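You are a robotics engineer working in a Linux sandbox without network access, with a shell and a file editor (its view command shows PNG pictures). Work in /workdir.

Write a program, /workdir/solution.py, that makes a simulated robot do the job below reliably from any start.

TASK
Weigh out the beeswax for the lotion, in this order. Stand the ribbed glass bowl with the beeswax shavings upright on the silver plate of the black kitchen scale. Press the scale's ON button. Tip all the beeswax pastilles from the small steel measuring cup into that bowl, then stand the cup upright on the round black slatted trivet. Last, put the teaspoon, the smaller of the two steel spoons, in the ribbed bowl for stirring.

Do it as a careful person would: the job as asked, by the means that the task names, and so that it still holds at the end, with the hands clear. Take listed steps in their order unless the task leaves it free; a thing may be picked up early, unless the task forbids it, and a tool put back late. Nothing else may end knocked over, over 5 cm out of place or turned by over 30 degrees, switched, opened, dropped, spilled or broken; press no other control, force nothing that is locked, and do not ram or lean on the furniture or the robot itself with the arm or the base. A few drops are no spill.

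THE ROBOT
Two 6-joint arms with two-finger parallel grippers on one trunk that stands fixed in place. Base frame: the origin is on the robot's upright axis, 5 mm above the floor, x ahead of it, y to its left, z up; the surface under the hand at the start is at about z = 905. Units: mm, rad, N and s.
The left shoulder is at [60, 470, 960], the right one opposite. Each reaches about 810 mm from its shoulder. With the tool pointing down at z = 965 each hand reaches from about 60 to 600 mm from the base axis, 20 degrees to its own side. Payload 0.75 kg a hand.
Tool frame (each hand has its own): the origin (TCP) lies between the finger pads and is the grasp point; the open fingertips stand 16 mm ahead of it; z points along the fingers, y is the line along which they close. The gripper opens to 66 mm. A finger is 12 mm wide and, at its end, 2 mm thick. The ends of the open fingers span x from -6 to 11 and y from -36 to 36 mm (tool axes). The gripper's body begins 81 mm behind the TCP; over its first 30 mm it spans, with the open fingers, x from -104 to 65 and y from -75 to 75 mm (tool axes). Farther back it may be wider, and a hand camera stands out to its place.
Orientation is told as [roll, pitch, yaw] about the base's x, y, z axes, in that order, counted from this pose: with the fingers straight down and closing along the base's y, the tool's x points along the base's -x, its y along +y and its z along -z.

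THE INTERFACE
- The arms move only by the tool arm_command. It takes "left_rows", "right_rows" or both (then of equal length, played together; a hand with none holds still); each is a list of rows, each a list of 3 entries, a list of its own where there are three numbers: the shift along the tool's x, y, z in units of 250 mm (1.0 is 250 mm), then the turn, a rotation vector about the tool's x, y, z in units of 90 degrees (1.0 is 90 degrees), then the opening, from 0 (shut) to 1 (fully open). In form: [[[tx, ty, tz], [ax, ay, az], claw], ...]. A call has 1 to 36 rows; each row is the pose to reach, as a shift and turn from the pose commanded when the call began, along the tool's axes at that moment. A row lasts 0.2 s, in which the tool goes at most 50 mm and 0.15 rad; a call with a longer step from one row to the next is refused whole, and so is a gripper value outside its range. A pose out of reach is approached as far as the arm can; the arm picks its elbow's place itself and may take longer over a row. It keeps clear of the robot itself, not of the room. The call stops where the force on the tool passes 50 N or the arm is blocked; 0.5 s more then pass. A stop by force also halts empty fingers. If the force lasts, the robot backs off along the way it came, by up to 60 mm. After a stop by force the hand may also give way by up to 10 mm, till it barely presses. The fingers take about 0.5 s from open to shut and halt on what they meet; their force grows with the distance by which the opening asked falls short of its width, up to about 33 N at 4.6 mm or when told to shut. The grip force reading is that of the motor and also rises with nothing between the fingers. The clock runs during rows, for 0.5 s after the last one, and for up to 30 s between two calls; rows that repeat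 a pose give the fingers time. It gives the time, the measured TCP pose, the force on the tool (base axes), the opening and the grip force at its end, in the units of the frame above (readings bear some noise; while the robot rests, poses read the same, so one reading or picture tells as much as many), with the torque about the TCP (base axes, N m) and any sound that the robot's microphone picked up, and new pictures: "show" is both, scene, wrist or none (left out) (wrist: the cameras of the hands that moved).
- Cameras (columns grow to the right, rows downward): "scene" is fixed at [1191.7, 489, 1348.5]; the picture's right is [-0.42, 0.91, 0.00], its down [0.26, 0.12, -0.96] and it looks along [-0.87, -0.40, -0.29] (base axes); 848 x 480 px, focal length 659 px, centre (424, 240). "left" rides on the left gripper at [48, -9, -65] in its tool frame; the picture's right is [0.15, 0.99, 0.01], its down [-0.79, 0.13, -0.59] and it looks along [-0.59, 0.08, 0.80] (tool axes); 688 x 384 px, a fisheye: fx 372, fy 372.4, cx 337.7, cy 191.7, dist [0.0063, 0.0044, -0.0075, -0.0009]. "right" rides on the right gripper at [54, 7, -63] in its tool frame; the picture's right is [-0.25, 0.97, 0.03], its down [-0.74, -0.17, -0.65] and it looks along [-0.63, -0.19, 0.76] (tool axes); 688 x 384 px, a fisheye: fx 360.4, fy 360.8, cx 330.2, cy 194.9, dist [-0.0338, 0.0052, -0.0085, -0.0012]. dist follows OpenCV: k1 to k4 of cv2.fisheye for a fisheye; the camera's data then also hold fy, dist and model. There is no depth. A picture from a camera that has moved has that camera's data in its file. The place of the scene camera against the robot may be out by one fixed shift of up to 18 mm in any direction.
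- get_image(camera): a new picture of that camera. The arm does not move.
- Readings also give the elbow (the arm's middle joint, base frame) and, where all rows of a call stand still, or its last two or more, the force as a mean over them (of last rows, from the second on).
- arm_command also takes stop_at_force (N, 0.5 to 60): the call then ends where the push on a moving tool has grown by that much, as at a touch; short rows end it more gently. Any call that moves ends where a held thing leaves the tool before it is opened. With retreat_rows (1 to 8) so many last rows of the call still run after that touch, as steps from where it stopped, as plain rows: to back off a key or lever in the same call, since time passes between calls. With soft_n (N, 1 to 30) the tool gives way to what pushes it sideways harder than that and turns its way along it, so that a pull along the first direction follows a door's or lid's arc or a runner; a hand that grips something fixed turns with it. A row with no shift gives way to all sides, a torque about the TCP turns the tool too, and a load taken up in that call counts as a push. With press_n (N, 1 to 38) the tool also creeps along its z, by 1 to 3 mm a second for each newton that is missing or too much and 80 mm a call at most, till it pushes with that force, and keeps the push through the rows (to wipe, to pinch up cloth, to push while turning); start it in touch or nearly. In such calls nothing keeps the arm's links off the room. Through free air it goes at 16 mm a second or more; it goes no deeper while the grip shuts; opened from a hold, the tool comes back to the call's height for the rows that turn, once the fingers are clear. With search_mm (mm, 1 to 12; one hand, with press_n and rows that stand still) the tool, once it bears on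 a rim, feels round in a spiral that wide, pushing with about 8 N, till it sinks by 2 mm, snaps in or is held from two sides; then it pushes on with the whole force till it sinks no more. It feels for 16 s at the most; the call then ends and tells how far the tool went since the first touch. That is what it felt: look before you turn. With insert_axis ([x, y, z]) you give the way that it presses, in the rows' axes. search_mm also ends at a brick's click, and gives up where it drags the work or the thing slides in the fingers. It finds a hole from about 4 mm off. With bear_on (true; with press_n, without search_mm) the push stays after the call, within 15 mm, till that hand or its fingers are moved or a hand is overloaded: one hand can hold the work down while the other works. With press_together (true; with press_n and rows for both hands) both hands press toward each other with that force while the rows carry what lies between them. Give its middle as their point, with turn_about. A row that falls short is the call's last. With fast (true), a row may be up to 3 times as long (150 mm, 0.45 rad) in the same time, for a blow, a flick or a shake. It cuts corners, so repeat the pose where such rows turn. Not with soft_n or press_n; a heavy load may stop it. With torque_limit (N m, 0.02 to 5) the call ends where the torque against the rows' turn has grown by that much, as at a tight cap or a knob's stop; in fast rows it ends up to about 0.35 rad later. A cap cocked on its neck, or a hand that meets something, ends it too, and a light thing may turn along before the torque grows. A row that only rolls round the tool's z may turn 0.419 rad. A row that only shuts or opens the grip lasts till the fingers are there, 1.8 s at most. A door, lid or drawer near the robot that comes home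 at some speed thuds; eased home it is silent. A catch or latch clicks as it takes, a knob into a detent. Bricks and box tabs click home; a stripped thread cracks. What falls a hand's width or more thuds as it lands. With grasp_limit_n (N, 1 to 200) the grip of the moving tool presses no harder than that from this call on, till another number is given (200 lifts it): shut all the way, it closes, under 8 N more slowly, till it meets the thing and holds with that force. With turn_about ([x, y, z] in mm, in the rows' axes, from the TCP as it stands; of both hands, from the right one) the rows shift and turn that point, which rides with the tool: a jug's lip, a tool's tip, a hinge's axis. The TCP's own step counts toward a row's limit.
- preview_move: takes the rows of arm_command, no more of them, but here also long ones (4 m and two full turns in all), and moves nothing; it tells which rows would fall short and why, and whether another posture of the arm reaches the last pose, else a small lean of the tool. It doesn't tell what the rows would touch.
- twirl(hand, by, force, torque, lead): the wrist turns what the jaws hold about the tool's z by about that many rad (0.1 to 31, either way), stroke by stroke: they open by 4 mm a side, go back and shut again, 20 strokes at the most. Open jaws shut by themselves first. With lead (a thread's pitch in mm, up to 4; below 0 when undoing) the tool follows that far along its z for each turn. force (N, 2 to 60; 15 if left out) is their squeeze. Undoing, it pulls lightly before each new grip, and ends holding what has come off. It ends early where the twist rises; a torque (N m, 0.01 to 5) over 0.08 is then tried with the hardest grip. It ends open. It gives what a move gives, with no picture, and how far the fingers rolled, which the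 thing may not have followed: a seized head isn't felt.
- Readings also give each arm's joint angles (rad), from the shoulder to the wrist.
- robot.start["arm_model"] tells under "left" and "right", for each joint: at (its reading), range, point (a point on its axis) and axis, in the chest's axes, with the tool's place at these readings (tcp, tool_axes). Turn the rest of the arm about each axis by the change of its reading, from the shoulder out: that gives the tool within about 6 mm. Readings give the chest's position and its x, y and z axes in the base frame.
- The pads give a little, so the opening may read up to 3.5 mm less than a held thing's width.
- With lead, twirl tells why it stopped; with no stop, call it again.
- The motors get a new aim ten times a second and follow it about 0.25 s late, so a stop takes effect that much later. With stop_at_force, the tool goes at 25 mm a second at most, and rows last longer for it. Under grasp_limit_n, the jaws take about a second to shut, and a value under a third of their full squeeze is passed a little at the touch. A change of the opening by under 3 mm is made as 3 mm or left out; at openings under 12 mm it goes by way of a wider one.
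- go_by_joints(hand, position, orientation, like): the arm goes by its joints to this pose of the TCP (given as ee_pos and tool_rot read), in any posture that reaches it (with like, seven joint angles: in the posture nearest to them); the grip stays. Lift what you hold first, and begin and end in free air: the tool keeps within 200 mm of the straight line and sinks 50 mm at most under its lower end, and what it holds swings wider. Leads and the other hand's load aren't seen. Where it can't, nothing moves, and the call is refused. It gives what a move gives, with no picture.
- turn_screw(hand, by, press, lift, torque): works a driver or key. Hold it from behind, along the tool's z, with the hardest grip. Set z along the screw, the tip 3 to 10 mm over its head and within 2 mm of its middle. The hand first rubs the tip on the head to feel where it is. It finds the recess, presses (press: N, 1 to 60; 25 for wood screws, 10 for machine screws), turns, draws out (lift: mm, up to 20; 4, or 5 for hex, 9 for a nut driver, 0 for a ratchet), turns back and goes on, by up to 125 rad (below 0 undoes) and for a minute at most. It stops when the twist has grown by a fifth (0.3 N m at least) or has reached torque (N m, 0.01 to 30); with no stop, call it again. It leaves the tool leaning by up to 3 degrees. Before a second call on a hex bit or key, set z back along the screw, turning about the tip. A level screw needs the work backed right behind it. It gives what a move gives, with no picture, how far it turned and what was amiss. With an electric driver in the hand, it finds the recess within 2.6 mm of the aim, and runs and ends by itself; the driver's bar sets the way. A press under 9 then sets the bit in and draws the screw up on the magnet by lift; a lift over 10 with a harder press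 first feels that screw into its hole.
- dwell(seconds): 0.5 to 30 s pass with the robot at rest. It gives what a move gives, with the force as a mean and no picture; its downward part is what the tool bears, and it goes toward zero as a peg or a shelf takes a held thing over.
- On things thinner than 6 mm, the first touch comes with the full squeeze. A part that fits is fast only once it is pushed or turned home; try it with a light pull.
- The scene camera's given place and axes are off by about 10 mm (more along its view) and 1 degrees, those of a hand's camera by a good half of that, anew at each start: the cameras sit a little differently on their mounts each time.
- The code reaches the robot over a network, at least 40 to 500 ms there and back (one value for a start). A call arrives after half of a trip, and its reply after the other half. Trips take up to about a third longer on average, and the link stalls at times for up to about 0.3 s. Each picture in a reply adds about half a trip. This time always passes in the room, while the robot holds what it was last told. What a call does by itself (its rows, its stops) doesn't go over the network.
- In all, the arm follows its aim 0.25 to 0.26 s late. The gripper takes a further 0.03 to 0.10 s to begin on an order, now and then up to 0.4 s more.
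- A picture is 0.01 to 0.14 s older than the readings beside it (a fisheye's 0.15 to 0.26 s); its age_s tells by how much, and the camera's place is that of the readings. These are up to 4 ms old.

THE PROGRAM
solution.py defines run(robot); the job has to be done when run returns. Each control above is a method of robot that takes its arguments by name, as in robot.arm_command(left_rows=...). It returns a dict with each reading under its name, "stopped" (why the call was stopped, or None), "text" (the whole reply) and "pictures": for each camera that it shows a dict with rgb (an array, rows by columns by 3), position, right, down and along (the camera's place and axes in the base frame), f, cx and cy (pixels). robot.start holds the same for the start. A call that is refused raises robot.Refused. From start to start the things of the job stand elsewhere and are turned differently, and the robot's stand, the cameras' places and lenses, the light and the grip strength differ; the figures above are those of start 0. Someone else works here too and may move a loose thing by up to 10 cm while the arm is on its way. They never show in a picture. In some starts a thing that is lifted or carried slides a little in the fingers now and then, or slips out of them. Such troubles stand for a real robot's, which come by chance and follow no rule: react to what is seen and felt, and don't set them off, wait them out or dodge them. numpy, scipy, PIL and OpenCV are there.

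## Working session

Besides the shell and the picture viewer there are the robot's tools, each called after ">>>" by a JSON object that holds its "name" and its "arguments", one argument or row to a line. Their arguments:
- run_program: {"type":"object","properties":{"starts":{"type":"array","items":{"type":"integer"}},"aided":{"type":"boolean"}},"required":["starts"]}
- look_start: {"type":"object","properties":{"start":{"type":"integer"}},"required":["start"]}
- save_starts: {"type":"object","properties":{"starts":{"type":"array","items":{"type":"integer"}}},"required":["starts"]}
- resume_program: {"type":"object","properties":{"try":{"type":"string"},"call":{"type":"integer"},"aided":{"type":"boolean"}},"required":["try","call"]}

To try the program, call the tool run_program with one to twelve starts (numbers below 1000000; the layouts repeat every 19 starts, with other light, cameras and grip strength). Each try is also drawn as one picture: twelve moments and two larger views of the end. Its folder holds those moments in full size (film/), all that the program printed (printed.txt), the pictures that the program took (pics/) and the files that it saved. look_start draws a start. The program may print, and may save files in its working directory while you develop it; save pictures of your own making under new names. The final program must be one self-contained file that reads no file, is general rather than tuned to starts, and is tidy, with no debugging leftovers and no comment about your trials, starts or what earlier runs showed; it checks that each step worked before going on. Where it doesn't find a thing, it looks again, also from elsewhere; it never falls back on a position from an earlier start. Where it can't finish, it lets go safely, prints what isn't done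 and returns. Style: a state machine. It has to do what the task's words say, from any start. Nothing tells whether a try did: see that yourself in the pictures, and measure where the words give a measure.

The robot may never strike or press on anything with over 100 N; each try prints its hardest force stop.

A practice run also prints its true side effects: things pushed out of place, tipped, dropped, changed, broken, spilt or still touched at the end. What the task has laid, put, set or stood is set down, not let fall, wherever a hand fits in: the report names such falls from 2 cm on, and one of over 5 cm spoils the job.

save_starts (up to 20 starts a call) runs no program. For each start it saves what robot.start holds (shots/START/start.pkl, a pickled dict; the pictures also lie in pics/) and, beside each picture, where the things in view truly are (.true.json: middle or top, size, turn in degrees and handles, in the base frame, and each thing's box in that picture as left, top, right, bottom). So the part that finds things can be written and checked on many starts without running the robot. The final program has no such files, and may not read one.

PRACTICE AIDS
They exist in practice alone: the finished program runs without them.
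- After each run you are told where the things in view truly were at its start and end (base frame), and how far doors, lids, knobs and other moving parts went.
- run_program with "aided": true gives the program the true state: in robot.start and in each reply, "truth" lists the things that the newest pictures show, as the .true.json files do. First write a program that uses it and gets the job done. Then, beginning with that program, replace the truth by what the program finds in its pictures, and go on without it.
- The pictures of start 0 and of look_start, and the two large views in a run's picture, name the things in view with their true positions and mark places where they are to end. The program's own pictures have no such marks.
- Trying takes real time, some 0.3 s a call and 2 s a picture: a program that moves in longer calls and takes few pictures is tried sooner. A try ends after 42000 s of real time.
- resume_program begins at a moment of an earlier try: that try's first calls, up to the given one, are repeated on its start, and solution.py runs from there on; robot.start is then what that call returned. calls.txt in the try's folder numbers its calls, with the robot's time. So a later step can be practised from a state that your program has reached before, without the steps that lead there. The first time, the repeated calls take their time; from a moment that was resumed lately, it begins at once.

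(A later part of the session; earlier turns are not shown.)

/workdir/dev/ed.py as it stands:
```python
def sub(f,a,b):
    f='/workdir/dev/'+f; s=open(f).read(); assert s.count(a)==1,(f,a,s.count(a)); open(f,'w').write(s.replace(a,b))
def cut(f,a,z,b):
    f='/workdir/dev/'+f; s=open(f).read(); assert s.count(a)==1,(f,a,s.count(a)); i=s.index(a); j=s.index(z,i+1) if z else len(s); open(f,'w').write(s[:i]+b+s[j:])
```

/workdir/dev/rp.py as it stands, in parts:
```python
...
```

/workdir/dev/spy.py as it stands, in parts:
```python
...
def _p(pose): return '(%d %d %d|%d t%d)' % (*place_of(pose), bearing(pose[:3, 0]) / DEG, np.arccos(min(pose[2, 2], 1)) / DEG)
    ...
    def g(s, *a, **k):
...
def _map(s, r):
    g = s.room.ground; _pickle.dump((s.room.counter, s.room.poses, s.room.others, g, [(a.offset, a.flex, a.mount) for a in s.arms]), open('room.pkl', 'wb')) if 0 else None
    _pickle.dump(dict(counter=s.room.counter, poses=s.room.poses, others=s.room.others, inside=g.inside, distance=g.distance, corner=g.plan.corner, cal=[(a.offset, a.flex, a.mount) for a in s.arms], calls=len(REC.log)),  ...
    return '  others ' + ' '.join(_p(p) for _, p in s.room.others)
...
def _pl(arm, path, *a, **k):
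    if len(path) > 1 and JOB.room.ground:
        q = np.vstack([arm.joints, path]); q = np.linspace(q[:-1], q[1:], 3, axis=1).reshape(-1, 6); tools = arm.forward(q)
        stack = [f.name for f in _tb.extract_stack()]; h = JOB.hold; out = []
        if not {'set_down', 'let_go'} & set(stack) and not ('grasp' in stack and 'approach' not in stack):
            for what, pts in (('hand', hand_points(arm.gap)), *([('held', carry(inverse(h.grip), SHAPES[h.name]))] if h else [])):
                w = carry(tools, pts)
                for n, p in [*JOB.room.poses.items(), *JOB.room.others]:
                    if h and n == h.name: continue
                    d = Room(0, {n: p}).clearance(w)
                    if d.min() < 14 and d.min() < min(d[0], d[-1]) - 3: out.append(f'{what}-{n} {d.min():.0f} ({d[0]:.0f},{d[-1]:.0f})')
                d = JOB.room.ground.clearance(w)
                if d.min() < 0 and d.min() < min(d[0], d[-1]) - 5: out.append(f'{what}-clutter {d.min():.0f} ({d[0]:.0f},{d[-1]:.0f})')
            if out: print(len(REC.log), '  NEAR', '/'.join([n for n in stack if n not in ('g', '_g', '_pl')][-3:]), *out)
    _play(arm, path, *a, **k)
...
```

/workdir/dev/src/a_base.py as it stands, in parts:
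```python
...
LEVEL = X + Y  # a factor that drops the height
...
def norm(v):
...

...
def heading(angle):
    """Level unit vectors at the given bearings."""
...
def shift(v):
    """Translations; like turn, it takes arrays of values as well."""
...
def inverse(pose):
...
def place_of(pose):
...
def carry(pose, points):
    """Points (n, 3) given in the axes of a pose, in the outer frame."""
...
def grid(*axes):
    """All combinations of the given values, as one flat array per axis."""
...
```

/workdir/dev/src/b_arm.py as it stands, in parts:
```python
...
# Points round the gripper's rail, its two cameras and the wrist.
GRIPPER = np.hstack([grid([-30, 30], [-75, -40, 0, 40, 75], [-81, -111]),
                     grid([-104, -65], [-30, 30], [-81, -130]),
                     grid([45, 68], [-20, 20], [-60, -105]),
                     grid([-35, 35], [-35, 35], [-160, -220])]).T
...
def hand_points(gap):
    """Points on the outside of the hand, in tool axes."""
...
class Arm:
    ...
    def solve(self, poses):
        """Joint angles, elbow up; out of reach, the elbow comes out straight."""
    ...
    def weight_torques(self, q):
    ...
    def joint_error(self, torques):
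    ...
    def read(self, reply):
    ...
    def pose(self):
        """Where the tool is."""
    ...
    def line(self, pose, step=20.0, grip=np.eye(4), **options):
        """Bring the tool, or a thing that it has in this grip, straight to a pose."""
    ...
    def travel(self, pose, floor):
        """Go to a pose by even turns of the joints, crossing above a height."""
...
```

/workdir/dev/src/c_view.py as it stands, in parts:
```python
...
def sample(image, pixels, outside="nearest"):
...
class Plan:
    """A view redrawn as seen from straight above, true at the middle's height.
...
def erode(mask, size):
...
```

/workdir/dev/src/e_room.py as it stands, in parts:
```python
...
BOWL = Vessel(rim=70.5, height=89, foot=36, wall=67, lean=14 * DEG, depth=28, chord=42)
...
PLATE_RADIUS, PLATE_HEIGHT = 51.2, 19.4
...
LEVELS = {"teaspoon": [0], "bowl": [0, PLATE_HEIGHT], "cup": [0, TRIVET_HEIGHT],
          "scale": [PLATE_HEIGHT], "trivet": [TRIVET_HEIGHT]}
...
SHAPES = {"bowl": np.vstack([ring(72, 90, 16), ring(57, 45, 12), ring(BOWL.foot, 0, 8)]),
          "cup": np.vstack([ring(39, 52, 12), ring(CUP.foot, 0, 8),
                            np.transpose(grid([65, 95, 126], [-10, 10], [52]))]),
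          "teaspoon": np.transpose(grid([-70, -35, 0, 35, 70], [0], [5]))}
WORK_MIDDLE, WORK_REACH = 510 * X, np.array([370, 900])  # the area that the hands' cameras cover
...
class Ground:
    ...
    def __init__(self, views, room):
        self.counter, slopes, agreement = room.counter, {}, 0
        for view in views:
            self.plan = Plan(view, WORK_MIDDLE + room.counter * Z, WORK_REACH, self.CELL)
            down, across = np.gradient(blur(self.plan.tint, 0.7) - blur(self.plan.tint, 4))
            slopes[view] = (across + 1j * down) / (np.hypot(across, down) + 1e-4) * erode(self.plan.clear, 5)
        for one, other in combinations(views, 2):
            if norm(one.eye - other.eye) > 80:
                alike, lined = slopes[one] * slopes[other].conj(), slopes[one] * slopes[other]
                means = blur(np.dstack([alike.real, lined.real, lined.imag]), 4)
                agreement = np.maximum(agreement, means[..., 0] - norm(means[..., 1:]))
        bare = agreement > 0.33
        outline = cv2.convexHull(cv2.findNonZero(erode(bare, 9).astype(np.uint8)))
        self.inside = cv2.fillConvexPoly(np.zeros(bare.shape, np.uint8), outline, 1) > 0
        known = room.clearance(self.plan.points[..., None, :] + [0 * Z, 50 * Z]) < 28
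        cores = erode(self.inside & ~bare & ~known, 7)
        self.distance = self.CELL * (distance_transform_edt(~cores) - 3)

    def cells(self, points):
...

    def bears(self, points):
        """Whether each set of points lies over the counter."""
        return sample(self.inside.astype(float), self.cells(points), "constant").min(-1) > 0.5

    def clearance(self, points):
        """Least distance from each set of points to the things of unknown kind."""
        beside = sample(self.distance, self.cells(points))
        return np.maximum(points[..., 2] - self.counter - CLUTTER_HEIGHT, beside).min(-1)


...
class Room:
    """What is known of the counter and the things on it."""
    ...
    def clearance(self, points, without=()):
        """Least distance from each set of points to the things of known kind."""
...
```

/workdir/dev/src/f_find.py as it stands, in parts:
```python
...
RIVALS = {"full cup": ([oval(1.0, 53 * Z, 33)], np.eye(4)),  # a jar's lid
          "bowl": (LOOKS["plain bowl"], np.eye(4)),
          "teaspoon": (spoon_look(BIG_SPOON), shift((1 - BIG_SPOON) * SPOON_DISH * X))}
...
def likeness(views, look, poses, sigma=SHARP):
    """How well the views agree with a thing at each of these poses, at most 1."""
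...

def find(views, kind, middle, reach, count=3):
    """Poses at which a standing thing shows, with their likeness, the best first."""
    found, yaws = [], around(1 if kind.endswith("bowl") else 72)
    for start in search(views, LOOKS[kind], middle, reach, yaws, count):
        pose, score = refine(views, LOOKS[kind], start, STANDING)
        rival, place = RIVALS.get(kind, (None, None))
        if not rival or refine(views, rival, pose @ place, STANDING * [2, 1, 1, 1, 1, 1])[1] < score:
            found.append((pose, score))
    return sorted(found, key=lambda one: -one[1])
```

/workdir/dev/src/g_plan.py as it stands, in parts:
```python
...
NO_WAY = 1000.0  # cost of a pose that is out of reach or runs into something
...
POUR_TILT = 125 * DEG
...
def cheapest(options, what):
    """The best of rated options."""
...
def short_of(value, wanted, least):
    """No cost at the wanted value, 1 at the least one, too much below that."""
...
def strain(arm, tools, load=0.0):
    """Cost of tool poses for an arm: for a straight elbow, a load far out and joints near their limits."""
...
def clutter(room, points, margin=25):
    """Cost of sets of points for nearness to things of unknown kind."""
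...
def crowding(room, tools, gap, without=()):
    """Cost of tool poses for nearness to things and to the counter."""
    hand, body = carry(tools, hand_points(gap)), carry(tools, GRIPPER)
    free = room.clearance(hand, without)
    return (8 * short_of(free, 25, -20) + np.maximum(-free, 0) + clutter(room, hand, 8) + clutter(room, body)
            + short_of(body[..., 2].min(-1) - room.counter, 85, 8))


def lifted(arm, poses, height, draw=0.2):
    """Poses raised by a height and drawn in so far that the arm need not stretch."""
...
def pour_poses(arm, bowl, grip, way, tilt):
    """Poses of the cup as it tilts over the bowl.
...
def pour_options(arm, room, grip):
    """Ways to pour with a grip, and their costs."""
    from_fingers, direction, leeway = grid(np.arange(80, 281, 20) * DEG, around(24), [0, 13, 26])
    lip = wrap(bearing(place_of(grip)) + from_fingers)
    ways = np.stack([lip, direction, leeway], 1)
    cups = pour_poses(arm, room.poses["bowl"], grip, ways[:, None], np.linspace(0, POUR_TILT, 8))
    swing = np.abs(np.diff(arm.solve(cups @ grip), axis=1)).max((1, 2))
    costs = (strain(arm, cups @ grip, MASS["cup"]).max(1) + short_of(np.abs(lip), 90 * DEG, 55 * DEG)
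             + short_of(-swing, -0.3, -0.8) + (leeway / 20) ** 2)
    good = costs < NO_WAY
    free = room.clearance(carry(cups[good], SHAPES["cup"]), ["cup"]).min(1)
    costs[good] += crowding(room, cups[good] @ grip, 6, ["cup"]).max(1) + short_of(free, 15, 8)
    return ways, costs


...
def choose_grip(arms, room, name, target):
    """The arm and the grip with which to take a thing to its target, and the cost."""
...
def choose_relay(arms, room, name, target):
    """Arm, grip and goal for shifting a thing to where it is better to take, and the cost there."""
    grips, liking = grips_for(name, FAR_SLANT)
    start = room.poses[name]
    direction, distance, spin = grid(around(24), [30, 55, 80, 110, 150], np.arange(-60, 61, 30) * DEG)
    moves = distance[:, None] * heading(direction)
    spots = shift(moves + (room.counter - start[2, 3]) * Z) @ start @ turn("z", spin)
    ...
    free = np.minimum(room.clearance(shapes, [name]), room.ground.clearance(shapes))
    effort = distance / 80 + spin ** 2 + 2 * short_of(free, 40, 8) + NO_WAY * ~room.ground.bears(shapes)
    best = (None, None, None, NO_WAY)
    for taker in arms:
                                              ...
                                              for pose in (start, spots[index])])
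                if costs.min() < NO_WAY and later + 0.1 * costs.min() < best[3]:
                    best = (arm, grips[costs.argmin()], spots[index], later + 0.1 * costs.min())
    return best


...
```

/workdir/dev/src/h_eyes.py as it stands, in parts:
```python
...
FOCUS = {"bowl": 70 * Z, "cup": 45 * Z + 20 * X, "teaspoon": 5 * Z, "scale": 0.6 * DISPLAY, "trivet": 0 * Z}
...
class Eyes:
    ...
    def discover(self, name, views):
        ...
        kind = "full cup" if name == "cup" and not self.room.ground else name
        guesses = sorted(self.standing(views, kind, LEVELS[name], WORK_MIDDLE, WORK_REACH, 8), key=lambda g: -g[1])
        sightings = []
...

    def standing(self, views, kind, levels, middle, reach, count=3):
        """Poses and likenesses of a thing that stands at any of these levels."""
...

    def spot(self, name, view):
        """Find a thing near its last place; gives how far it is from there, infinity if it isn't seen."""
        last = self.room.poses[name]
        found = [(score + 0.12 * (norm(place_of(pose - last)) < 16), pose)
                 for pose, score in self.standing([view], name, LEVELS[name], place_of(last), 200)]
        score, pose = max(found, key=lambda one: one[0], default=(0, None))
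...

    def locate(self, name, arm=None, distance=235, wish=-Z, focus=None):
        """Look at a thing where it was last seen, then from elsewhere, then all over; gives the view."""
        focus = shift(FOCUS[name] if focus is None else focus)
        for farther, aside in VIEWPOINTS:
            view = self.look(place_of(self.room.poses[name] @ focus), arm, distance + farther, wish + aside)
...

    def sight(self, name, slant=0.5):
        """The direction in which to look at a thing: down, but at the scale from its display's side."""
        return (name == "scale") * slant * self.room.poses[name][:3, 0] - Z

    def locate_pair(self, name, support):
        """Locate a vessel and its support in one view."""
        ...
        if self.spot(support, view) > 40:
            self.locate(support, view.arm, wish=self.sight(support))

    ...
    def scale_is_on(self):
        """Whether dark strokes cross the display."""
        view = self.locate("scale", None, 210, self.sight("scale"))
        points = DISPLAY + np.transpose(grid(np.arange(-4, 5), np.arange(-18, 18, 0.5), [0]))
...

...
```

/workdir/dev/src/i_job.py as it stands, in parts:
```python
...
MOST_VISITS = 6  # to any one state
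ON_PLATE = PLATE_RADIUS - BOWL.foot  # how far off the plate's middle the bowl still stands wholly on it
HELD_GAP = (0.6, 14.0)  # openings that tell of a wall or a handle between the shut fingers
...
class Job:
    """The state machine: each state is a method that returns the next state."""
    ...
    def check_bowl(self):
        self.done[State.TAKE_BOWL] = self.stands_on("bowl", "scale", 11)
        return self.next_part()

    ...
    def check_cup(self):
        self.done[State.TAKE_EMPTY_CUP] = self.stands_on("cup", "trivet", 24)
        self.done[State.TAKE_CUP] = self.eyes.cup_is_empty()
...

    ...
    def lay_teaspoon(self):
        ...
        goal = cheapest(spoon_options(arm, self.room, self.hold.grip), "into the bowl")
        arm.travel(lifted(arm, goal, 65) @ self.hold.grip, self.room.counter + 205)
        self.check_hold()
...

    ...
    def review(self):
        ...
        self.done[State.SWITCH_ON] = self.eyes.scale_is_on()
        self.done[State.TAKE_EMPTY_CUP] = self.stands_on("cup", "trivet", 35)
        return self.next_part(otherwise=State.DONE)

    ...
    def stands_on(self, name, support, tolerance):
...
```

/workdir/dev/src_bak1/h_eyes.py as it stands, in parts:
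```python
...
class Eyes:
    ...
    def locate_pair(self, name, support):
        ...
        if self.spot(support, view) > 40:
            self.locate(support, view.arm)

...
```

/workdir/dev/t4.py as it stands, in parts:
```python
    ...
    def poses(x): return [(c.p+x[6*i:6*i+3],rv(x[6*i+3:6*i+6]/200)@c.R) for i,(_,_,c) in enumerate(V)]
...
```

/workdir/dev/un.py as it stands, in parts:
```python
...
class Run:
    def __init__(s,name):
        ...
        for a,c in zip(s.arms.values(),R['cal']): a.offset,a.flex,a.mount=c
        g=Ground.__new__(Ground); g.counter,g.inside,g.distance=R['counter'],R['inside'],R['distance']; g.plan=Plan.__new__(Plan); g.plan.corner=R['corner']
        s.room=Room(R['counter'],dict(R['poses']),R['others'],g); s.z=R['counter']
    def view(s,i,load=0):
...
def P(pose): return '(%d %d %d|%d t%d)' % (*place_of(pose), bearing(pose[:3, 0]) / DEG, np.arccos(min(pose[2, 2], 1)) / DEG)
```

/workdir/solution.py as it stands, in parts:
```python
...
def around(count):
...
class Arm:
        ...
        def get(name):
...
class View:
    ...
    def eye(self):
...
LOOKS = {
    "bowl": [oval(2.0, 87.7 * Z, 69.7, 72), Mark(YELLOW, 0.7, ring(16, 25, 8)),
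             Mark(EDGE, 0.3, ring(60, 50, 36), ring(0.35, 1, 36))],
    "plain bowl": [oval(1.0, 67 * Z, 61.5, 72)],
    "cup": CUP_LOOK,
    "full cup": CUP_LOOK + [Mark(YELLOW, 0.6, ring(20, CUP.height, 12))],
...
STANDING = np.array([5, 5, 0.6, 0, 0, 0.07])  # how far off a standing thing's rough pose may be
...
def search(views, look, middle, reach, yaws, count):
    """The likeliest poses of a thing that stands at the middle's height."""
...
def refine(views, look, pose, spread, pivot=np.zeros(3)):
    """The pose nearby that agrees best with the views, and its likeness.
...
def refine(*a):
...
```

View /workdir/view/m.png

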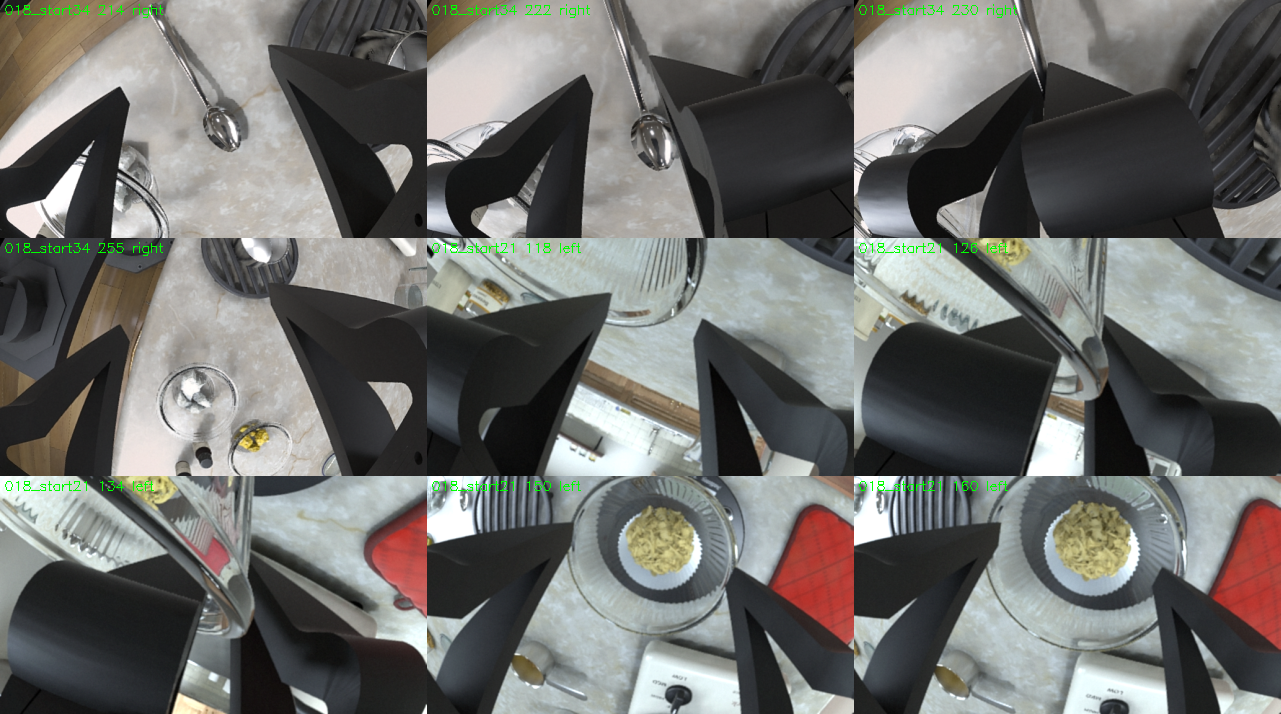

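```bash
cd /workdir/dev; python - <<'E'
from un import *
r=Run('018_start34'); rows=r.log[231][1]['right_rows']; print(np.array([x[0]+x[1] for x in rows[:9]]).round(3)); print(r.log[231][2]['text'][-330:]); print([ (r.log[i][2]['right_grip_force'],r.log[i][2]['time_s']) for i in (227,228,229,231)])
open('/workdir/solution.py','w').write('''
import numpy as np
from scipy.spatial.transform import Rotation as R
ROWS=%r
def T(r):
    m=np.eye(4); m[:3,3]=np.array(r[0])*250; m[:3,:3]=R.from_rotvec(np.array(r[1])*np.pi/2).as_matrix(); return m
def run(robot):
    last=np.eye(4)
    for r in ROWS:
        d=np.linalg.inv(last)@T(r); last=T(r)
        x=robot.arm_command(right_rows=[[(d[:3,3]/250).tolist(),(R.from_matrix(d[:3,:3]).as_rotvec()/(np.pi/2)).tolist(),0]],show='both')
        t=[t for t in x['truth'] if t['name']=='teaspoon']
        print(x['time_s'],x['right_ee_pos'],x['right_finger_gap'],x['right_grip_force'],x.get('heard'),(x['stopped'] or '')[:50],t and t[0].get('centre'))
        if x['stopped']: break
''' % rows[:10])
r=Run('018_start21'); v=r.view(160); print(v.eye)
for st in search([v],LOOKS['bowl'],np.array([425,311,939.]),200,around(1),3):
    p,s=refine([v],LOOKS['bowl'],st,STANDING); q,t=refine([v],LOOKS['plain bowl'],p,STANDING*[2,1,1,1,1,1]); print(P(p),s,P(q),t)
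E
```

```text
[[ 0.    0.   -0.03 -0.   -0.01 -0.  ]
 [ 0.01  0.   -0.08 -0.01 -0.04 -0.  ]
 [ 0.03  0.   -0.15 -0.01 -0.07 -0.  ]
 [ 0.05  0.   -0.23 -0.02 -0.1  -0.01]
 [ 0.07  0.   -0.3  -0.03 -0.14 -0.01]
 [ 0.1  -0.   -0.38 -0.04 -0.17 -0.01]
 [ 0.13 -0.   -0.45 -0.04 -0.21 -0.01]
 [ 0.17 -0.01 -0.52 -0.05 -0.24 -0.01]
 [ 0.21 -0.01 -0.59 -0.06 -0.28 -0.01]]
4, 0.197]
right_elbow: [67.1, -468.2, 1266.2]
right joints allow a turn about the tool's z of: [2.793, -3.142]
chest position: [0.1, 0.0, 960.0]
chest axes: [[1.0, 0.0, 0.0], [0.0, 1.0, 0.0], [0.0, 0.0, 1.0]]
heard: thud, thud
stopped in row 7 (right hand): the held thing left the tool; the commanded pose is now the measured one
[(32.7, 415.4), (33.1, 417.2), (32.9, 417.9), (25.8, 420.8)]
[ 372.82  336.73 1179.58]
(425 311 939|1 t0) 0.5826792547304384 (405 322 941|0 t0) 0.6385737018727032
(397 339 939|0 t0) 0.25235179588509815 (405 322 940|0 t0) 0.6114141490127465
(425 340 938|-1 t0) 0.19454721107032938 (438 335 938|1 t0) 0.23960477194714028
```

>>> {"name": "resume_program", "arguments": {
  "try": "018_start34",
  "call": 230,
  "aided": true
}}

```text
start 34: the program ran to its end; ended at 423 s after 5 calls; force stops 0; side effects: teaspoon on the floor; picture: runs/019_start34/film.png
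truly, at the start (base frame, mm): ribbed glass bowl middle [552.0, -376.0, 957.0], turned -84.0 degrees; scale plate top [411.0, 42.0, 931.0], turned -96.0 degrees; scale power button middle [342.0, 96.0, 931.0], slid to -0.0 (shut 0.0, open 2.0); measuring cup middle [666.0, -102.0, 938.0], turned 62.0 degrees; trivet top [442.0, -201.0, 930.0], turned 136.0 degrees; teaspoon middle [399.0, -356.0, 919.0], turned 6.0 degrees; coconut oil bowl middle [454.0, -469.0, 946.0], turned -84.0 degrees; coconut oil lump middle [443.0, -458.0, 925.0]; coconut oil lump middle [441.0, -490.0, 923.0]; coconut oil lump middle [469.0, -494.0, 923.0]; lavender bottle cap middle [507.0, -562.0, 972.0], turned -64.0 degrees; coconut oil lump middle [478.0, -477.0, 924.0]; tea tree bottle cap middle [495.0, -625.0, 972.0], turned -71.0 degrees; pot holder middle [385.0, 291.0, 918.0], turned -75.0 degrees; lavender oil bottle middle [507.0, -562.0, 943.0], turned -64.0 degrees; tea tree oil bottle middle [495.0, -625.0, 943.0], turned -71.0 degrees
truly, at the end (base frame, mm): ribbed glass bowl middle [407.0, 45.0, 976.0], turned -38.0 degrees; scale plate top [411.0, 42.0, 931.0], turned -96.0 degrees; scale power button middle [342.0, 96.0, 931.0], slid to -0.0 (shut 0.0, open 2.0); measuring cup middle [448.0, -161.0, 956.0], turned 79.0 degrees; trivet top [442.0, -201.0, 930.0], turned 136.0 degrees; coconut oil lump middle [443.0, -458.0, 925.0]; coconut oil bowl middle [454.0, -469.0, 946.0], turned -84.0 degrees; coconut oil lump middle [441.0, -490.0, 923.0]; coconut oil lump middle [478.0, -477.0, 924.0]; coconut oil lump middle [469.0, -494.0, 923.0]; trivet middle [442.0, -201.0, 921.0], turned 136.0 degrees; lavender bottle cap middle [507.0, -562.0, 972.0], turned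 -64.0 degrees; lavender oil bottle middle [507.0, -562.0, 943.0], turned -64.0 degrees; shea butter bowl middle [599.0, -520.0, 946.0], turned -74.0 degrees; tea tree bottle cap middle [495.0, -625.0, 972.0], turned -71.0 degrees; tea tree oil bottle middle [495.0, -625.0, 943.0], turned -71.0 degrees
truly, parts that move: scale power button slides from 0 (shut) to 2 (open) mm: -0 at the start, -0 to 1.4 on the way, -0 at the end; hot plate dial turns from 0 (shut) to 165 (open) degrees: 0 at the start, 0 to 0 on the way, 0 at the end; scale tare button slides from 0 (shut) to 2 (open) mm: -0 at the start, -0 to -0 on the way, -0 at the end; top island chest drawer slides from 0 (shut) to 475 (open) mm: 0 at the start, 0 to 0 on the way, 0 at the end
418.9 [400.4, -353.3, 957.8] 4.8 32.8 None  [394.0, -357.0, 946.0]
419.7 [400.4, -353.3, 972.6] 4.8 32.9 None  [394.0, -356.0, 961.0]
420.6 [399.4, -353.7, 991.9] 4.8 33.7 None  [394.0, -356.0, 979.0]
421.5 [398.2, -354.2, 1013.2] 6.5 0.0 None  [393.0, -356.0, 975.0]
422.7 [397.6, -354.8, 1017.2] 0.0 25.6 thud stopped in row 1 (right hand): the held thing left []
```

```bash
cd /workdir/runs/019_start34; ls film pics | tr '\n' ' '; python - <<'E'
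import cv2,glob,numpy as np
f=sorted(glob.glob('pics/*png'))[-4:]; print(f)
ims=[cv2.resize(cv2.imread(x),(640,360)) for x in f]
cv2.imwrite('/workdir/view/m.png',np.vstack([np.hstack(ims[:2]),np.hstack(ims[2:])]))
E
```

```text
film: 00_0s.png 01_19s.png 02_46s.png 03_90s.png 04_131s.png 05_171s.png 06_204s.png 07_258s.png 08_311s.png 09_374s.png 10_421s.png 11_423s.png  pics: 262_right.json 262_right.png 263_right.json 263_right.png 263_scene.json 263_scene.png 264_right.json 264_right.png 264_scene.json 264_scene.png 265_right.json 265_right.png 265_scene.json 265_scene.png 266_right.json 266_right.png 266_scene.json 266_scene.png 267_right.json 267_right.png 267_scene.json 267_scene.png ['pics/266_right.png', 'pics/266_scene.png', 'pics/267_right.png', 'pics/267_scene.png']
```

View /workdir/view/m.png

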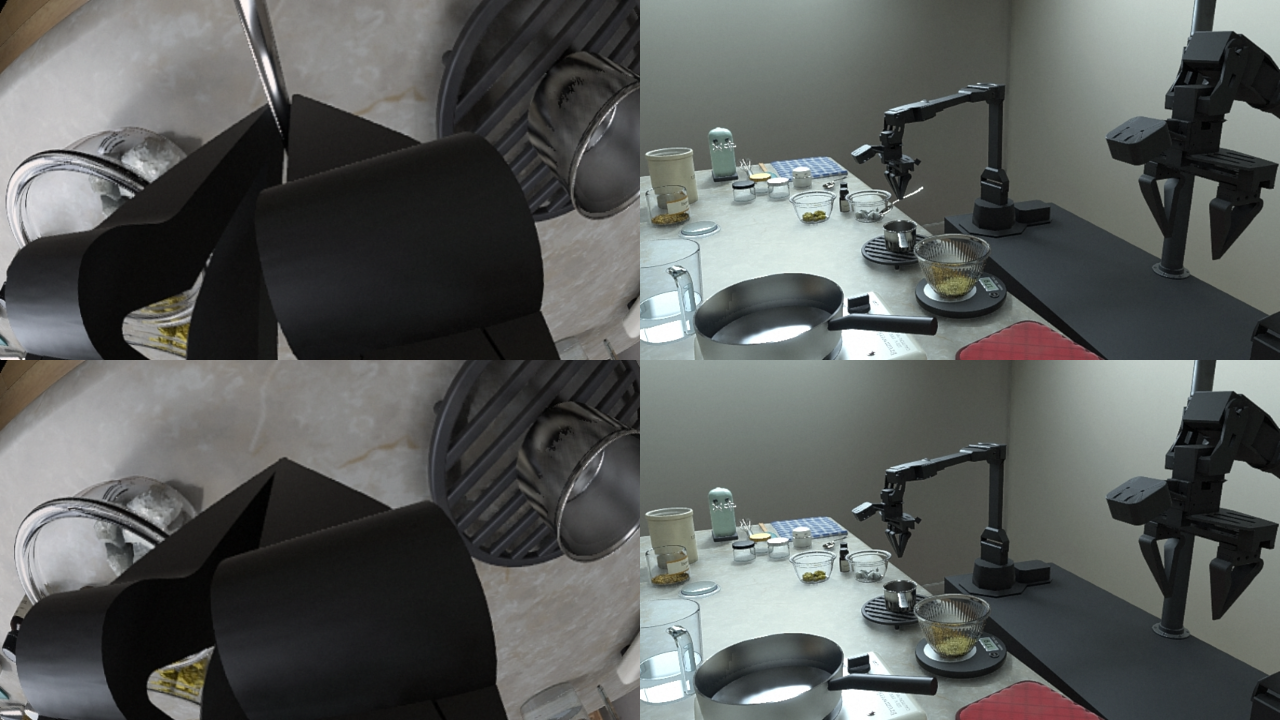

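```bash
cd /workdir/dev; grep -E 'held cup' ../runs/018_start20/log.txt | tail -4; grep -E 'see bowl|->|held (cup|teas)' ../runs/018_start26/log.txt | sed -E 's/(see bowl [a-z0-9]+ [^)]*\)).*/\1/' | awk '$1>115' | cut -c1-60 | grep -v -e '->' | tr '\n' ';' | sed 's/  */ /g'; echo; cat > st.py <<'E'
import glob,re,sys,numpy as np,collections
D=collections.defaultdict(list)
for f in glob.glob('/workdir/runs/%s*/log.txt'%sys.argv[1]):
    if '018_start34' in f: continue
    for l in open(f):
        m=re.match(r'\d+ +see ([a-z ]+) [lr]1 (.*)',l)
        if m:
            c=[(float(a),np.array([int(x),int(y)])) for a,x,y in re.findall(r'([\d.]+)\((-?\d+) (-?\d+)',m[2])]
            if c: D[m[1]].append((c[0][0],max([s for s,p in c[1:] if np.linalg.norm(p-c[0][1])>40],default=0)))
for k,v in D.items():
    v=np.array(v); print(k,len(v),'top',np.sort(v[:,0])[:8],np.median(v[:,0]),'second',np.sort(v[:,1])[-5:])
E
python st.py '01[678]'; python - <<'E'
from un import *
for name,call,b in (('018_start20',222,(448,9,935)),('018_start35',169,(417,-264,934))):
    r=Run(name); k=r.log[call][1]; side=list(k)[0].split('_')[0]; arm=r.arms[side]; arm.load=.1
    room=Room(r.z,{'bowl':shift(place_of(r.room.poses['scale']))})
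    arm.read(r.log[call][2]); pts=hand_points(6); d=room.clearance(carry(arm.pose,pts)[:,None]); print(name,d.min(),pts[d.argmin()],'tool z',arm.pose[:3,2],'x',arm.pose[:3,0],place_of(arm.pose-room.poses['bowl']))
E
```

```text
215   held cup gap 5.5 (591 152 934|-170 t1) turned [-1.  0. -6.] 
220   held cup gap 5.5 (438 81 1045|103 t2) turned [  1.   1. -10.] 
226   held cup gap 5.2 (440 77 1046|106 t0) turned [  2.   1. -12.] 
231   held cup gap 5.1 (354 235 943|111 t0) turned [  2.   2. -10.] 
123 see bowl l1 0.66(411 84 931|2 t0);159 see bowl l1 0.65(409 85 931|0 t0);178 held cup gap 5.0 (632 129 935|-49 t7) turned [-0. -8. ;184 held cup gap 4.5 (336 106 1041|-28 t3) turned [ 3. -8.;190 held cup gap 3.8 (341 103 1037|-16 t1) turned [ 3. -8.;196 held cup gap 3.8 (382 316 944|-19 t1) turned [ 2. -10;217 see bowl l1 0.65(410 85 931|-2 t0);262 held teaspoon gap 5.0 (400 -112 929|11 t2) turned [ 0.;268 held teaspoon gap 5.0 (341 -54 927|-20 t1) turned [-0.;287 see bowl l1 0.68(412 93 931|0 t0);310 held teaspoon gap 6.1 (336 -44 928|-15 t2) turned [-0.;313 held teaspoon gap 6.1 (385 118 1057|-38 t29) turned [-;332 see bowl l1 0.60(412 95 931|-5 t0);335 see bowl l1 0.59(413 93 931|0 t0);
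teaspoon 59 top [0.28 0.29 0.3  0.3  0.32 0.33 0.34 0.39] 0.56 second [0.42 0.43 0.43 0.45 0.45]
bowl 115 top [0.37 0.37 0.37 0.37 0.38 0.42 0.46 0.47] 0.57 second [0.23 0.24 0.26 0.29 0.31]
full cup 10 top [0.61 0.64 0.64 0.65 0.65 0.66 0.66 0.67] 0.655 second [0.   0.12 0.12 0.17 0.18]
scale 99 top [0.29 0.31 0.33 0.34 0.34 0.35 0.35 0.35] 0.57 second [0.27 0.27 0.27 0.28 0.29]
trivet 50 top [0.47 0.47 0.48 0.48 0.48 0.48 0.49 0.49] 0.565 second [0.24 0.26 0.33 0.34 0.34]
cup 65 top [0.15 0.43 0.48 0.48 0.5  0.5  0.51 0.51] 0.59 second [0.38 0.39 0.39 0.4  0.45]
018_start20 5.053943418786579 [-30. -75. -81.] tool z [ 0.96 -0.07  0.28] x [-0.05  0.92  0.4 ] [-19.93 -10.16 183.74]
018_start35 10.396620825117727 [-30.  75. -81.] tool z [ 0.73 -0.62  0.3 ] x [-0.68 -0.59  0.43] [-12.37  27.86 186.03]
```

```bash
cd /workdir/dev; awk '$1>210 && $1<300' ../runs/018_start26/log.txt | cut -c1-100; grep -c 'see teaspoon [lr]1 0.[23]' ../runs/01[678]*/log.txt | grep -v ':0'; python - <<'E'
from un import *
r=Run('018_start26'); room=Room(r.z,{'bowl':shift([410,85,931])})
for i in range(217,288):
    n,k,x=r.log[i]
    if n!='arm_command': continue
    arm=r.arms[list(k)[0].split('_')[0]]; arm.read(x); pts=hand_points(arm.gap); d=room.clearance(carry(arm.pose,pts)[:,None])
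    if d.min()<30: print(i,arm.side,round(d.min()),pts[d.argmin()],place_of(arm.pose).round(),x[arm.side+'_contact_force'])
E
```

```text
211   see cup l1 0.48(390 326 929|-10 t0) 0.41(386 332 912|-13 t0) 0.29(459 414 912|-162 t0)
211   cup_is_empty () True
211 CHECK_CUP -> TAKE_TEASPOON t=None cpu=84
214   see teaspoon l1 0.60(338 -66 912|12 t0) 0.42(418 -15 912|-132 t0) 0.38(351 -11 911|-53 t0)
217   see bowl l1 0.65(410 85 931|-2 t0) 0.65(409 85 931|-2 t0) 0.44(408 83 912|-2 t0)
218   grasp teaspoon left slant 16 cost 1.3 clutter 115
222   see teaspoon l1 0.58(339 -64 911|11 t0) 0.38(343 -210 912|65 t0)
228   is_under teaspoon False 0.01 [-2. -1.  1.]
231   see teaspoon l1 0.30(267 -74 912|103 t0)
235   see teaspoon l1 0.34(366 48 912|163 t0)
238   see teaspoon l1 0.54(400 -109 912|11 t0) 0.34(451 -141 912|106 t0) 0.27(410 -152 912|177 t0)
241   see teaspoon l1 0.55(400 -109 912|11 t0) 0.36(448 -145 912|99 t0) 0.29(269 -139 912|106 t0)
241   grasp teaspoon right slant 12 cost 6.0 clutter 46
245   see teaspoon r1 0.56(401 -109 912|12 t0) 0.34(389 -243 912|-53 t0) 0.33(328 -179 911|75 t0)
254   is_under teaspoon True 0.57 [-1. -1. -1.]
262   held teaspoon gap 5.0 (400 -112 929|11 t2) turned [ 0.  2. -1.] 
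268   held teaspoon gap 5.0 (341 -54 927|-20 t1) turned [-0.  3. -2.] 
284   see teaspoon l1 0.53(339 -49 911|-19 t0) 0.41(408 -192 912|152 t0) 0.38(358 -18 912|-55 t0)
287   see bowl l1 0.68(412 93 931|0 t0) 0.44(403 94 912|0 t0) 0.42(411 92 912|-3 t0)
288   grasp teaspoon left slant 30 cost 0.4 clutter 142
291   see teaspoon l1 0.61(341 -50 912|-15 t0)
../runs/016_start19/log.txt:1
../runs/017_start26/log.txt:1
../runs/017_start29/log.txt:3
../runs/018_start26/log.txt:3
../runs/018_start34/log.txt:11
256 right 30 [ -30.   75. -111.] [ 405. -109.  932.] [-7.9, -8.1, 8.7]
257 right 28 [ -30.   75. -111.] [ 407. -107.  933.] [-22.4, -21.7, 4.2]
258 right 25 [ -30.   75. -111.] [ 406. -103.  931.] [-2.7, -0.9, 8.8]
259 right 24 [ -30.   75. -111.] [ 407. -101.  931.] [5.7, 8.1, 13.2]
265 right 25 [-30.  75. -81.] [343. -61. 980.] [15.7, 19.4, 3.5]
266 right 3 [-30.  75. -81.] [346. -54. 947.] [2.0, 2.2, 6.6]
267 right 3 [-30.  75. -81.] [346. -54. 947.] [2.2, 3.0, 6.8]
269 right 4 [-30.  75. -81.] [347. -53. 942.] [-0.5, -0.7, 4.9]
270 right 4 [-30.  75. -81.] [349. -52. 938.] [-16.0, -20.6, -4.4]
271 right 4 [ 30.  75. -81.] [349. -52. 938.] [14.0, 17.8, 0.8]
272 right 4 [ 30.  75. -81.] [349. -52. 939.] [14.7, 17.9, -1.6]
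273 right 3 [ 30.  75. -81.] [349. -53. 943.] [18.7, 23.2, 3.2]
274 right 4 [-30.  75. -81.] [348. -52. 937.] [3.9, 3.2, 5.8]
275 right 6 [-30.  75. -81.] [347. -52. 932.] [8.3, 11.7, 12.6]
276 right 6 [-30.  75. -81.] [347. -52. 932.] [12.7, 15.8, 15.6]
277 right 5 [-30.  75. -81.] [348. -51. 932.] [11.5, 15.9, 17.0]
278 right 7 [-30.  75. -81.] [347. -52. 932.] [2.0, 3.9, 13.3]
279 right 8 [-30.  75. -81.] [346. -55. 933.] [-3.8, -4.7, 13.0]
280 right 12 [-30.  75. -81.] [344. -60. 968.] [0.1, -0.5, -7.7]
```

```bash
cd /workdir/dev; python - <<'E'
from ed import *
sub('src/b_arm.py','grid([-30, 30], [-75, -40, 0, 40, 75], [-81, -111])','grid([-36, 0, 36], [-75, -38, 0, 38, 75], [-81, -111])')
f='src/f_find.py'
cut(f,'def find(views',None,'''def find(views, kind, middle, reach, count=3, known=0.0):
    """Poses at which a standing thing shows, with their likeness.

    Within the known distance of the middle, it can't be mistaken for another thing.
    """
    found, yaws = [], around(1 if kind.endswith("bowl") else 72)
    for start in search(views, LOOKS[kind], middle, reach, yaws, count):
        pose, score = refine(views, LOOKS[kind], start, STANDING)
        if kind in RIVALS and norm(place_of(pose) - middle) > known:
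            rival, place = RIVALS[kind]
            if refine(views, rival, pose @ place, STANDING * [2, 1, 1, 1, 1, 1])[1] > score:
                continue
        found.append((pose, score))
    return found


''')
f='src/h_eyes.py'
cut(f,'    def standing(self','    def spot(','''    def standing(self, views, kind, levels, middle, reach, **options):
        """Poses and likenesses of a thing that stands at any of these levels."""
        return [one for level in levels
                for one in find(views, kind, middle * LEVEL + (self.room.counter + level) * Z, reach, **options)]

''')
sub(f,'WORK_MIDDLE, WORK_REACH, 8), key','WORK_MIDDLE, WORK_REACH, count=8), key')
sub(f,'''[(score + 0.12 * (norm(place_of(pose - last)) < 16), pose)
                 for pose, score in self.standing([view], name, LEVELS[name], place_of(last), 200)]''','''[(score + (0.12 if norm(place_of(pose - last)) < 16 else -0.05), pose)
                 for pose, score in self.standing([view], name, LEVELS[name], place_of(last), 200, known=30)]''')
sub(f,'''    def locate(self, name, arm=None, distance=235, wish=-Z, focus=None):''','''    def sight(self, name, slant=0.5):
        """The direction in which to look at a thing: down, but at the scale from its display's side."""
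        return (name == "scale") * slant * self.room.poses[name][:3, 0] - Z

    def locate(self, name, arm=None, distance=235, wish=None, focus=None):''')
s=open(f).read(); i=s.rindex('    def sight('); j=s.index('    def locate_pair'); open(f,'w').write(s[:i]+s[j:])
sub(f,'''        focus = shift(FOCUS[name] if focus is None else focus)
''','''        wish = self.sight(name) if wish is None else wish
        focus = shift(FOCUS[name] if focus is None else focus)
''')
sub(f,'self.locate(support, view.arm, wish=self.sight(support))','self.locate(support, view.arm)')
sub(f,'self.locate("scale", None, 210, self.sight("scale"))','self.locate("scale", distance=210)')
f='src/e_room.py'
sub(f,'''        self.inside = cv2.fillConvexPoly(np.zeros(bare.shape, np.uint8), outline, 1) > 0
''','''        inside = cv2.fillConvexPoly(np.zeros(bare.shape, np.uint8), outline, 1) > 0
''')
sub(f,'erode(self.inside & ~bare','erode(inside & ~bare')
sub(f,'''        self.distance = self.CELL * (distance_transform_edt(~cores) - 3)
''','''        self.to_things = self.CELL * (distance_transform_edt(~cores) - 3)
        self.to_edge = self.CELL * distance_transform_edt(inside)
''')
cut(f,'    def bears(','    def clearance(self, points):','''    def inland(self, points):
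        """Least distance from each set of points to the counter's edge; 0 beyond it."""
        return sample(self.to_edge, self.cells(points), "constant").min(-1)

''')
sub(f,'sample(self.distance,','sample(self.to_things,')
f='src/g_plan.py'
sub(f,'NO_WAY * ~room.ground.bears(shapes)','short_of(room.ground.inland(shapes), 25, 1)')
sub(f,'''    return (8 * short_of(free, 25, -20) + np.maximum(-free, 0) + clutter(room, hand, 8) + clutter(room, body)
            + short_of(body[..., 2].min(-1) - room.counter, 85, 8))''','''    return (8 * short_of(free, 25, -20) + np.maximum(-free, 0) + clutter(room, hand, 8)
            + 16 * short_of(room.clearance(body, without), 18, -8) + clutter(room, body)
            + short_of(body[..., 2].min(-1) - room.counter, 85, 8))''')
sub(f,'[0, 13, 26])','[0, 13, 26, 36])')
sub(f,'''                if costs.min() < NO_WAY and later + 0.1 * costs.min() < best[3]:
                    best = (arm, grips[costs.argmin()], spots[index], later + 0.1 * costs.min())
    return best
''','''                if costs.min() < NO_WAY and later + 0.3 * costs.min() < best[3]:
                    best = (arm, grips[costs.argmin()], spots[index], later + 0.3 * costs.min())
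    return best


def inland_options(arm, room, name, grip):
    """Tool poses to which a held thing can be slid level, away from the counter's edge, and their costs."""
    direction, distance = grid(around(24), np.arange(0, 151, 15))
    moves = np.linspace(0, distance[:, None] * heading(direction), 8, axis=1)
    tools = shift(moves) @ arm.target
    shapes = carry(tools @ inverse(grip), SHAPES[name])
    free = np.minimum(room.clearance(shapes, [name]), room.ground.clearance(shapes))
    crowded = crowding(room, tools, 6, [name]) + 8 * short_of(free, 35, -20)
    return tools[:, -1], (np.minimum(3 * (crowded.max(1) - crowded[:, 0]) + crowded[:, -1], NO_WAY / 2)
                          + strain(arm, tools[:, -1]) + distance / 300
                          + 5 * short_of(room.ground.inland(shapes[:, -1]), 140, 0))
''')
f='src/i_job.py'
sub(f,'''        arm.travel(lifted(arm, goal, 65) @ self.hold.grip, self.room.counter + 205)''','''        arm.line(cheapest(inland_options(arm, self.room, "teaspoon", self.hold.grip), "off the counter's edge"))
        arm.travel(lifted(arm, goal, 65) @ self.hold.grip, self.room.counter + 190)''')
sub(f,'self.stands_on("bowl", "scale", 11)','self.stands_on("bowl", "scale", 0.7 * ON_PLATE)')
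sub(f,'self.stands_on("cup", "trivet", 24)','self.stands_on("cup", "trivet", 0.7 * ON_TRIVET)')
sub(f,'self.stands_on("cup", "trivet", 35)','self.stands_on("cup", "trivet", ON_TRIVET)')
sub(f,'''ON_PLATE = PLATE_RADIUS - BOWL.foot  # how far off the plate's middle the bowl still stands wholly on it''','''ON_PLATE, ON_TRIVET = 18.0, 35.0  # how far off their middles the bowl and the cup may stand''')
sub('spy.py','inside=g.inside, distance=g.distance','inside=g.to_edge > 0, distance=g.to_things')
sub('spy.py','''g = s.room.ground; _pickle.dump((s.room.counter, s.room.poses, s.room.others, g, [(a.offset, a.flex, a.mount) for a in s.arms]), open('room.pkl', 'wb')) if 0 else None''','g = s.room.ground')
sub('spy.py',"if h and n == h.name: continue","if h and n == h.name or n == 'scale' and 'switch_on' in stack and 'travel' not in stack: continue")
open('spy.py','a').write('''_let = Job.let_go
def _l(s):
    h = s.hold; print(len(REC.log), '  release', h.name, 'seen', _p(h.arm.pose @ inverse(h.grip)), 'first', _p(h.arm.pose @ inverse(h.first_grip))); _let(s)
Job.let_go = _l
''')
sub('un.py',"g.counter,g.inside,g.distance=R['counter'],R['inside'],R['distance']","g.counter,g.to_edge,g.to_things=R['counter'],2.5*distance_transform_edt(R['inside']),R['distance']")
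E
cat > r3.py <<'E'
from un import *
for d in sorted(glob.glob('/workdir/runs/%s*/room.pkl'%sys.argv[1]))[int(sys.argv[2])::2]:
    r=Run(d.split('/')[-2]); room=r.room; arms=list(r.arms.values()); out=d.split('/')[-2]
    room.poses['bowl']=room.poses['scale'].copy()
    for name in ('cup','teaspoon'):
        arm,grip,c=choose_grip(arms,room,name,'bowl'); out+=f' | {name} c{c:.1f}'
        if c>=6:
            m,h,spot,c2=choose_relay(arms,room,name,'bowl'); out+=f' relay {c2:.1f}'
            if c2+1.5<c: room.poses[name]=spot; arm,grip,c=choose_grip(arms,room,name,'bowl'); out+=f' -> c{c:.1f}'
        if name=='cup':
            w=cheapest(pour_options(arm,room,grip),''); cups=pour_poses(arm,room.poses['bowl'],grip,w,np.linspace(0,POUR_TILT,40))
            out+=' lee %d body %d'%(w[2],room.clearance(carry(cups@grip,GRIPPER),['cup']).min()); room.poses['cup']=room.poses['trivet']
        else:
            arm.goal=arm.solve(lifted(arm,room.poses[name]@grip,22)); arm.goal-=arm.joint_error(arm.weight_torques(arm.goal))
            t=cheapest(inland_options(arm,room,name,grip),''); e=lambda t:room.ground.inland(carry(t@inverse(grip),SHAPES[name]))
            out+=' edge %d -> %d move %s'%(e(arm.target),e(t),place_of(t-arm.target)[:2].round())
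    print(out)
E
python r3.py '01[678]' 0 & python r3.py '01[678]' 1 >/tmp/o; wait; cat /tmp/o
```

```text
016_start19 | cup c1000.0 relay 5.8 -> c3.0 lee 26 body 20 | teaspoon c8.4 relay 7.8 edge 0 -> 0 move [-90.   0.]
017_start35 | cup c3.7 lee 26 body 22 | teaspoon c0.7 edge 0 -> 2 move [15.  0.]
017_start37 | cup c9.1 relay 7.0 -> c4.7 lee 26 body 15 | teaspoon c5.3 edge 0 -> 0 move [-13.   8.]
018_start21 | cup c1000.0 relay 4.2 -> c1.7 lee 13 body 23 | teaspoon c4.3 edge 0 -> 31 move [43. 12.]
018_start26 | cup c2.8 lee 13 body 23 | teaspoon c3.7 edge 0 -> 0 move [-43.  12.]
018_start35 | cup c3.7 lee 26 body 22 | teaspoon c0.7 edge 0 -> 0 move [-14.   4.]
017_start29 | cup c1.3 lee 13 body 20 | teaspoon c0.5 edge 0 -> 0 move [0. 0.]
017_start36 | cup c2.2 lee 13 body 13 | teaspoon c0.3 edge 0 -> 67 move [105.   0.]
018_start20 | cup c1000.0 relay 5.7 -> c3.2 lee 26 body 22 | teaspoon c1.0 edge 0 -> 48 move [75.  0.]
018_start22 | cup c5.5 lee 0 body 18 | teaspoon c1.1 edge 0 -> 42 move [60.  0.]
018_start34 | cup c4.3 lee 26 body 22 | teaspoon c1.2 edge 0 -> 100 move [116.  31.]
```

```bash
cd /workdir/dev; python - <<'E'
from un import *
ims=[]
for name in ('018_start34','018_start35','017_start29','018_start26'):
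    r=Run(name); idx=[i for i,(n,k,x) in enumerate(r.log) if n=='get_image'][:16]; tot=0; w=1e-6
    for i in idx:
        v=r.view(i); p=Plan(v,WORK_MIDDLE+r.z*Z,WORK_REACH,2.5); t=(p.clear/norm(p.points-v.eye)**8*1e20)[...,None]
        tot=tot+t*cv2.remap(v.rgb,p.pixels,None,1); w=w+t
    im=np.ascontiguousarray((tot/w)[...,::-1].astype(np.uint8)); ins=r.R['inside']; im[ins&~erode(ins,3)]=(0,0,255); c=r.R['distance']<0; im[c&~erode(c,3)]=(255,0,0)
    ims.append(im.transpose(1,0,2)[30:230,40:680])
cv2.imwrite('/workdir/view/m.png',np.vstack([np.hstack(ims[:2]),np.hstack(ims[2:])]))
E
```

```text
(no output)
```

View /workdir/view/m.png

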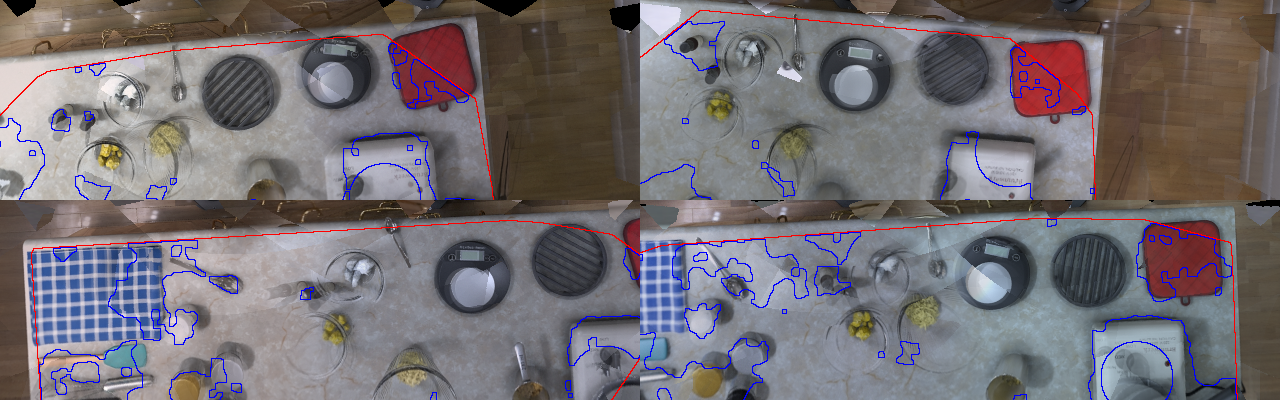

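```bash
cd /workdir/dev; python - <<'E'
from ed import *
f='src/e_room.py'
sub(f,'self.CELL * distance_transform_edt(inside)','self.CELL * (distance_transform_edt(inside) - distance_transform_edt(~inside) + 6)')
sub(f,"edge; 0 beyond it.","edge, below 0 beyond it.")
sub(f,'self.cells(points), "constant").min(-1)','self.cells(points)).min(-1)')
f='src/g_plan.py'
sub(f,'inland(shapes), 25, 1)','inland(shapes), 40, 5)')
sub(f,'5 * short_of(room.ground.inland(shapes[:, -1]), 140, 0))','20 * short_of(room.ground.inland(shapes[:, -1]), 140, -100))')
sub('un.py',"2.5*distance_transform_edt(R['inside'])","2.5*(distance_transform_edt(R['inside'])-distance_transform_edt(~R['inside'])+6)")
sub('spy.py','g.to_edge > 0','g.to_edge > 15')
E
python r3.py '01[678]' 0 & python r3.py '01[678]' 1 >/tmp/o; wait; cat /tmp/o
```

```text
016_start19 | cup c1000.0 relay 5.8 -> c3.0 lee 26 body 20 | teaspoon c8.4 relay 7.3 edge 4 -> 4 move [0. 0.]
017_start35 | cup c3.7 lee 26 body 22 | teaspoon c0.7 edge 0 -> 17 move [15.  0.]
017_start37 | cup c9.1 relay 7.0 -> c4.7 lee 26 body 15 | teaspoon c5.3 edge 11 -> 33 move [19. 72.]
018_start21 | cup c1000.0 relay 4.2 -> c1.7 lee 13 body 23 | teaspoon c4.3 edge 0 -> 61 move [58. 16.]
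018_start26 | cup c2.8 lee 13 body 23 | teaspoon c3.7 edge 7 -> 7 move [0. 0.]
018_start35 | cup c3.7 lee 26 body 22 | teaspoon c0.7 edge -2 -> 29 move [29. -8.]
017_start29 | cup c1.3 lee 13 body 20 | teaspoon c0.5 edge -15 -> 31 move [45.  0.]
017_start36 | cup c2.2 lee 13 body 13 | teaspoon c0.3 edge -22 -> 82 move [105.   0.]
018_start20 | cup c1000.0 relay 5.7 -> c3.2 lee 26 body 22 | teaspoon c1.0 edge -13 -> 63 move [75.  0.]
018_start22 | cup c5.5 lee 0 body 18 | teaspoon c1.1 edge -5 -> 57 move [60.  0.]
018_start34 | cup c4.3 lee 26 body 22 | teaspoon c1.2 edge -4 -> 115 move [116.  31.]
```

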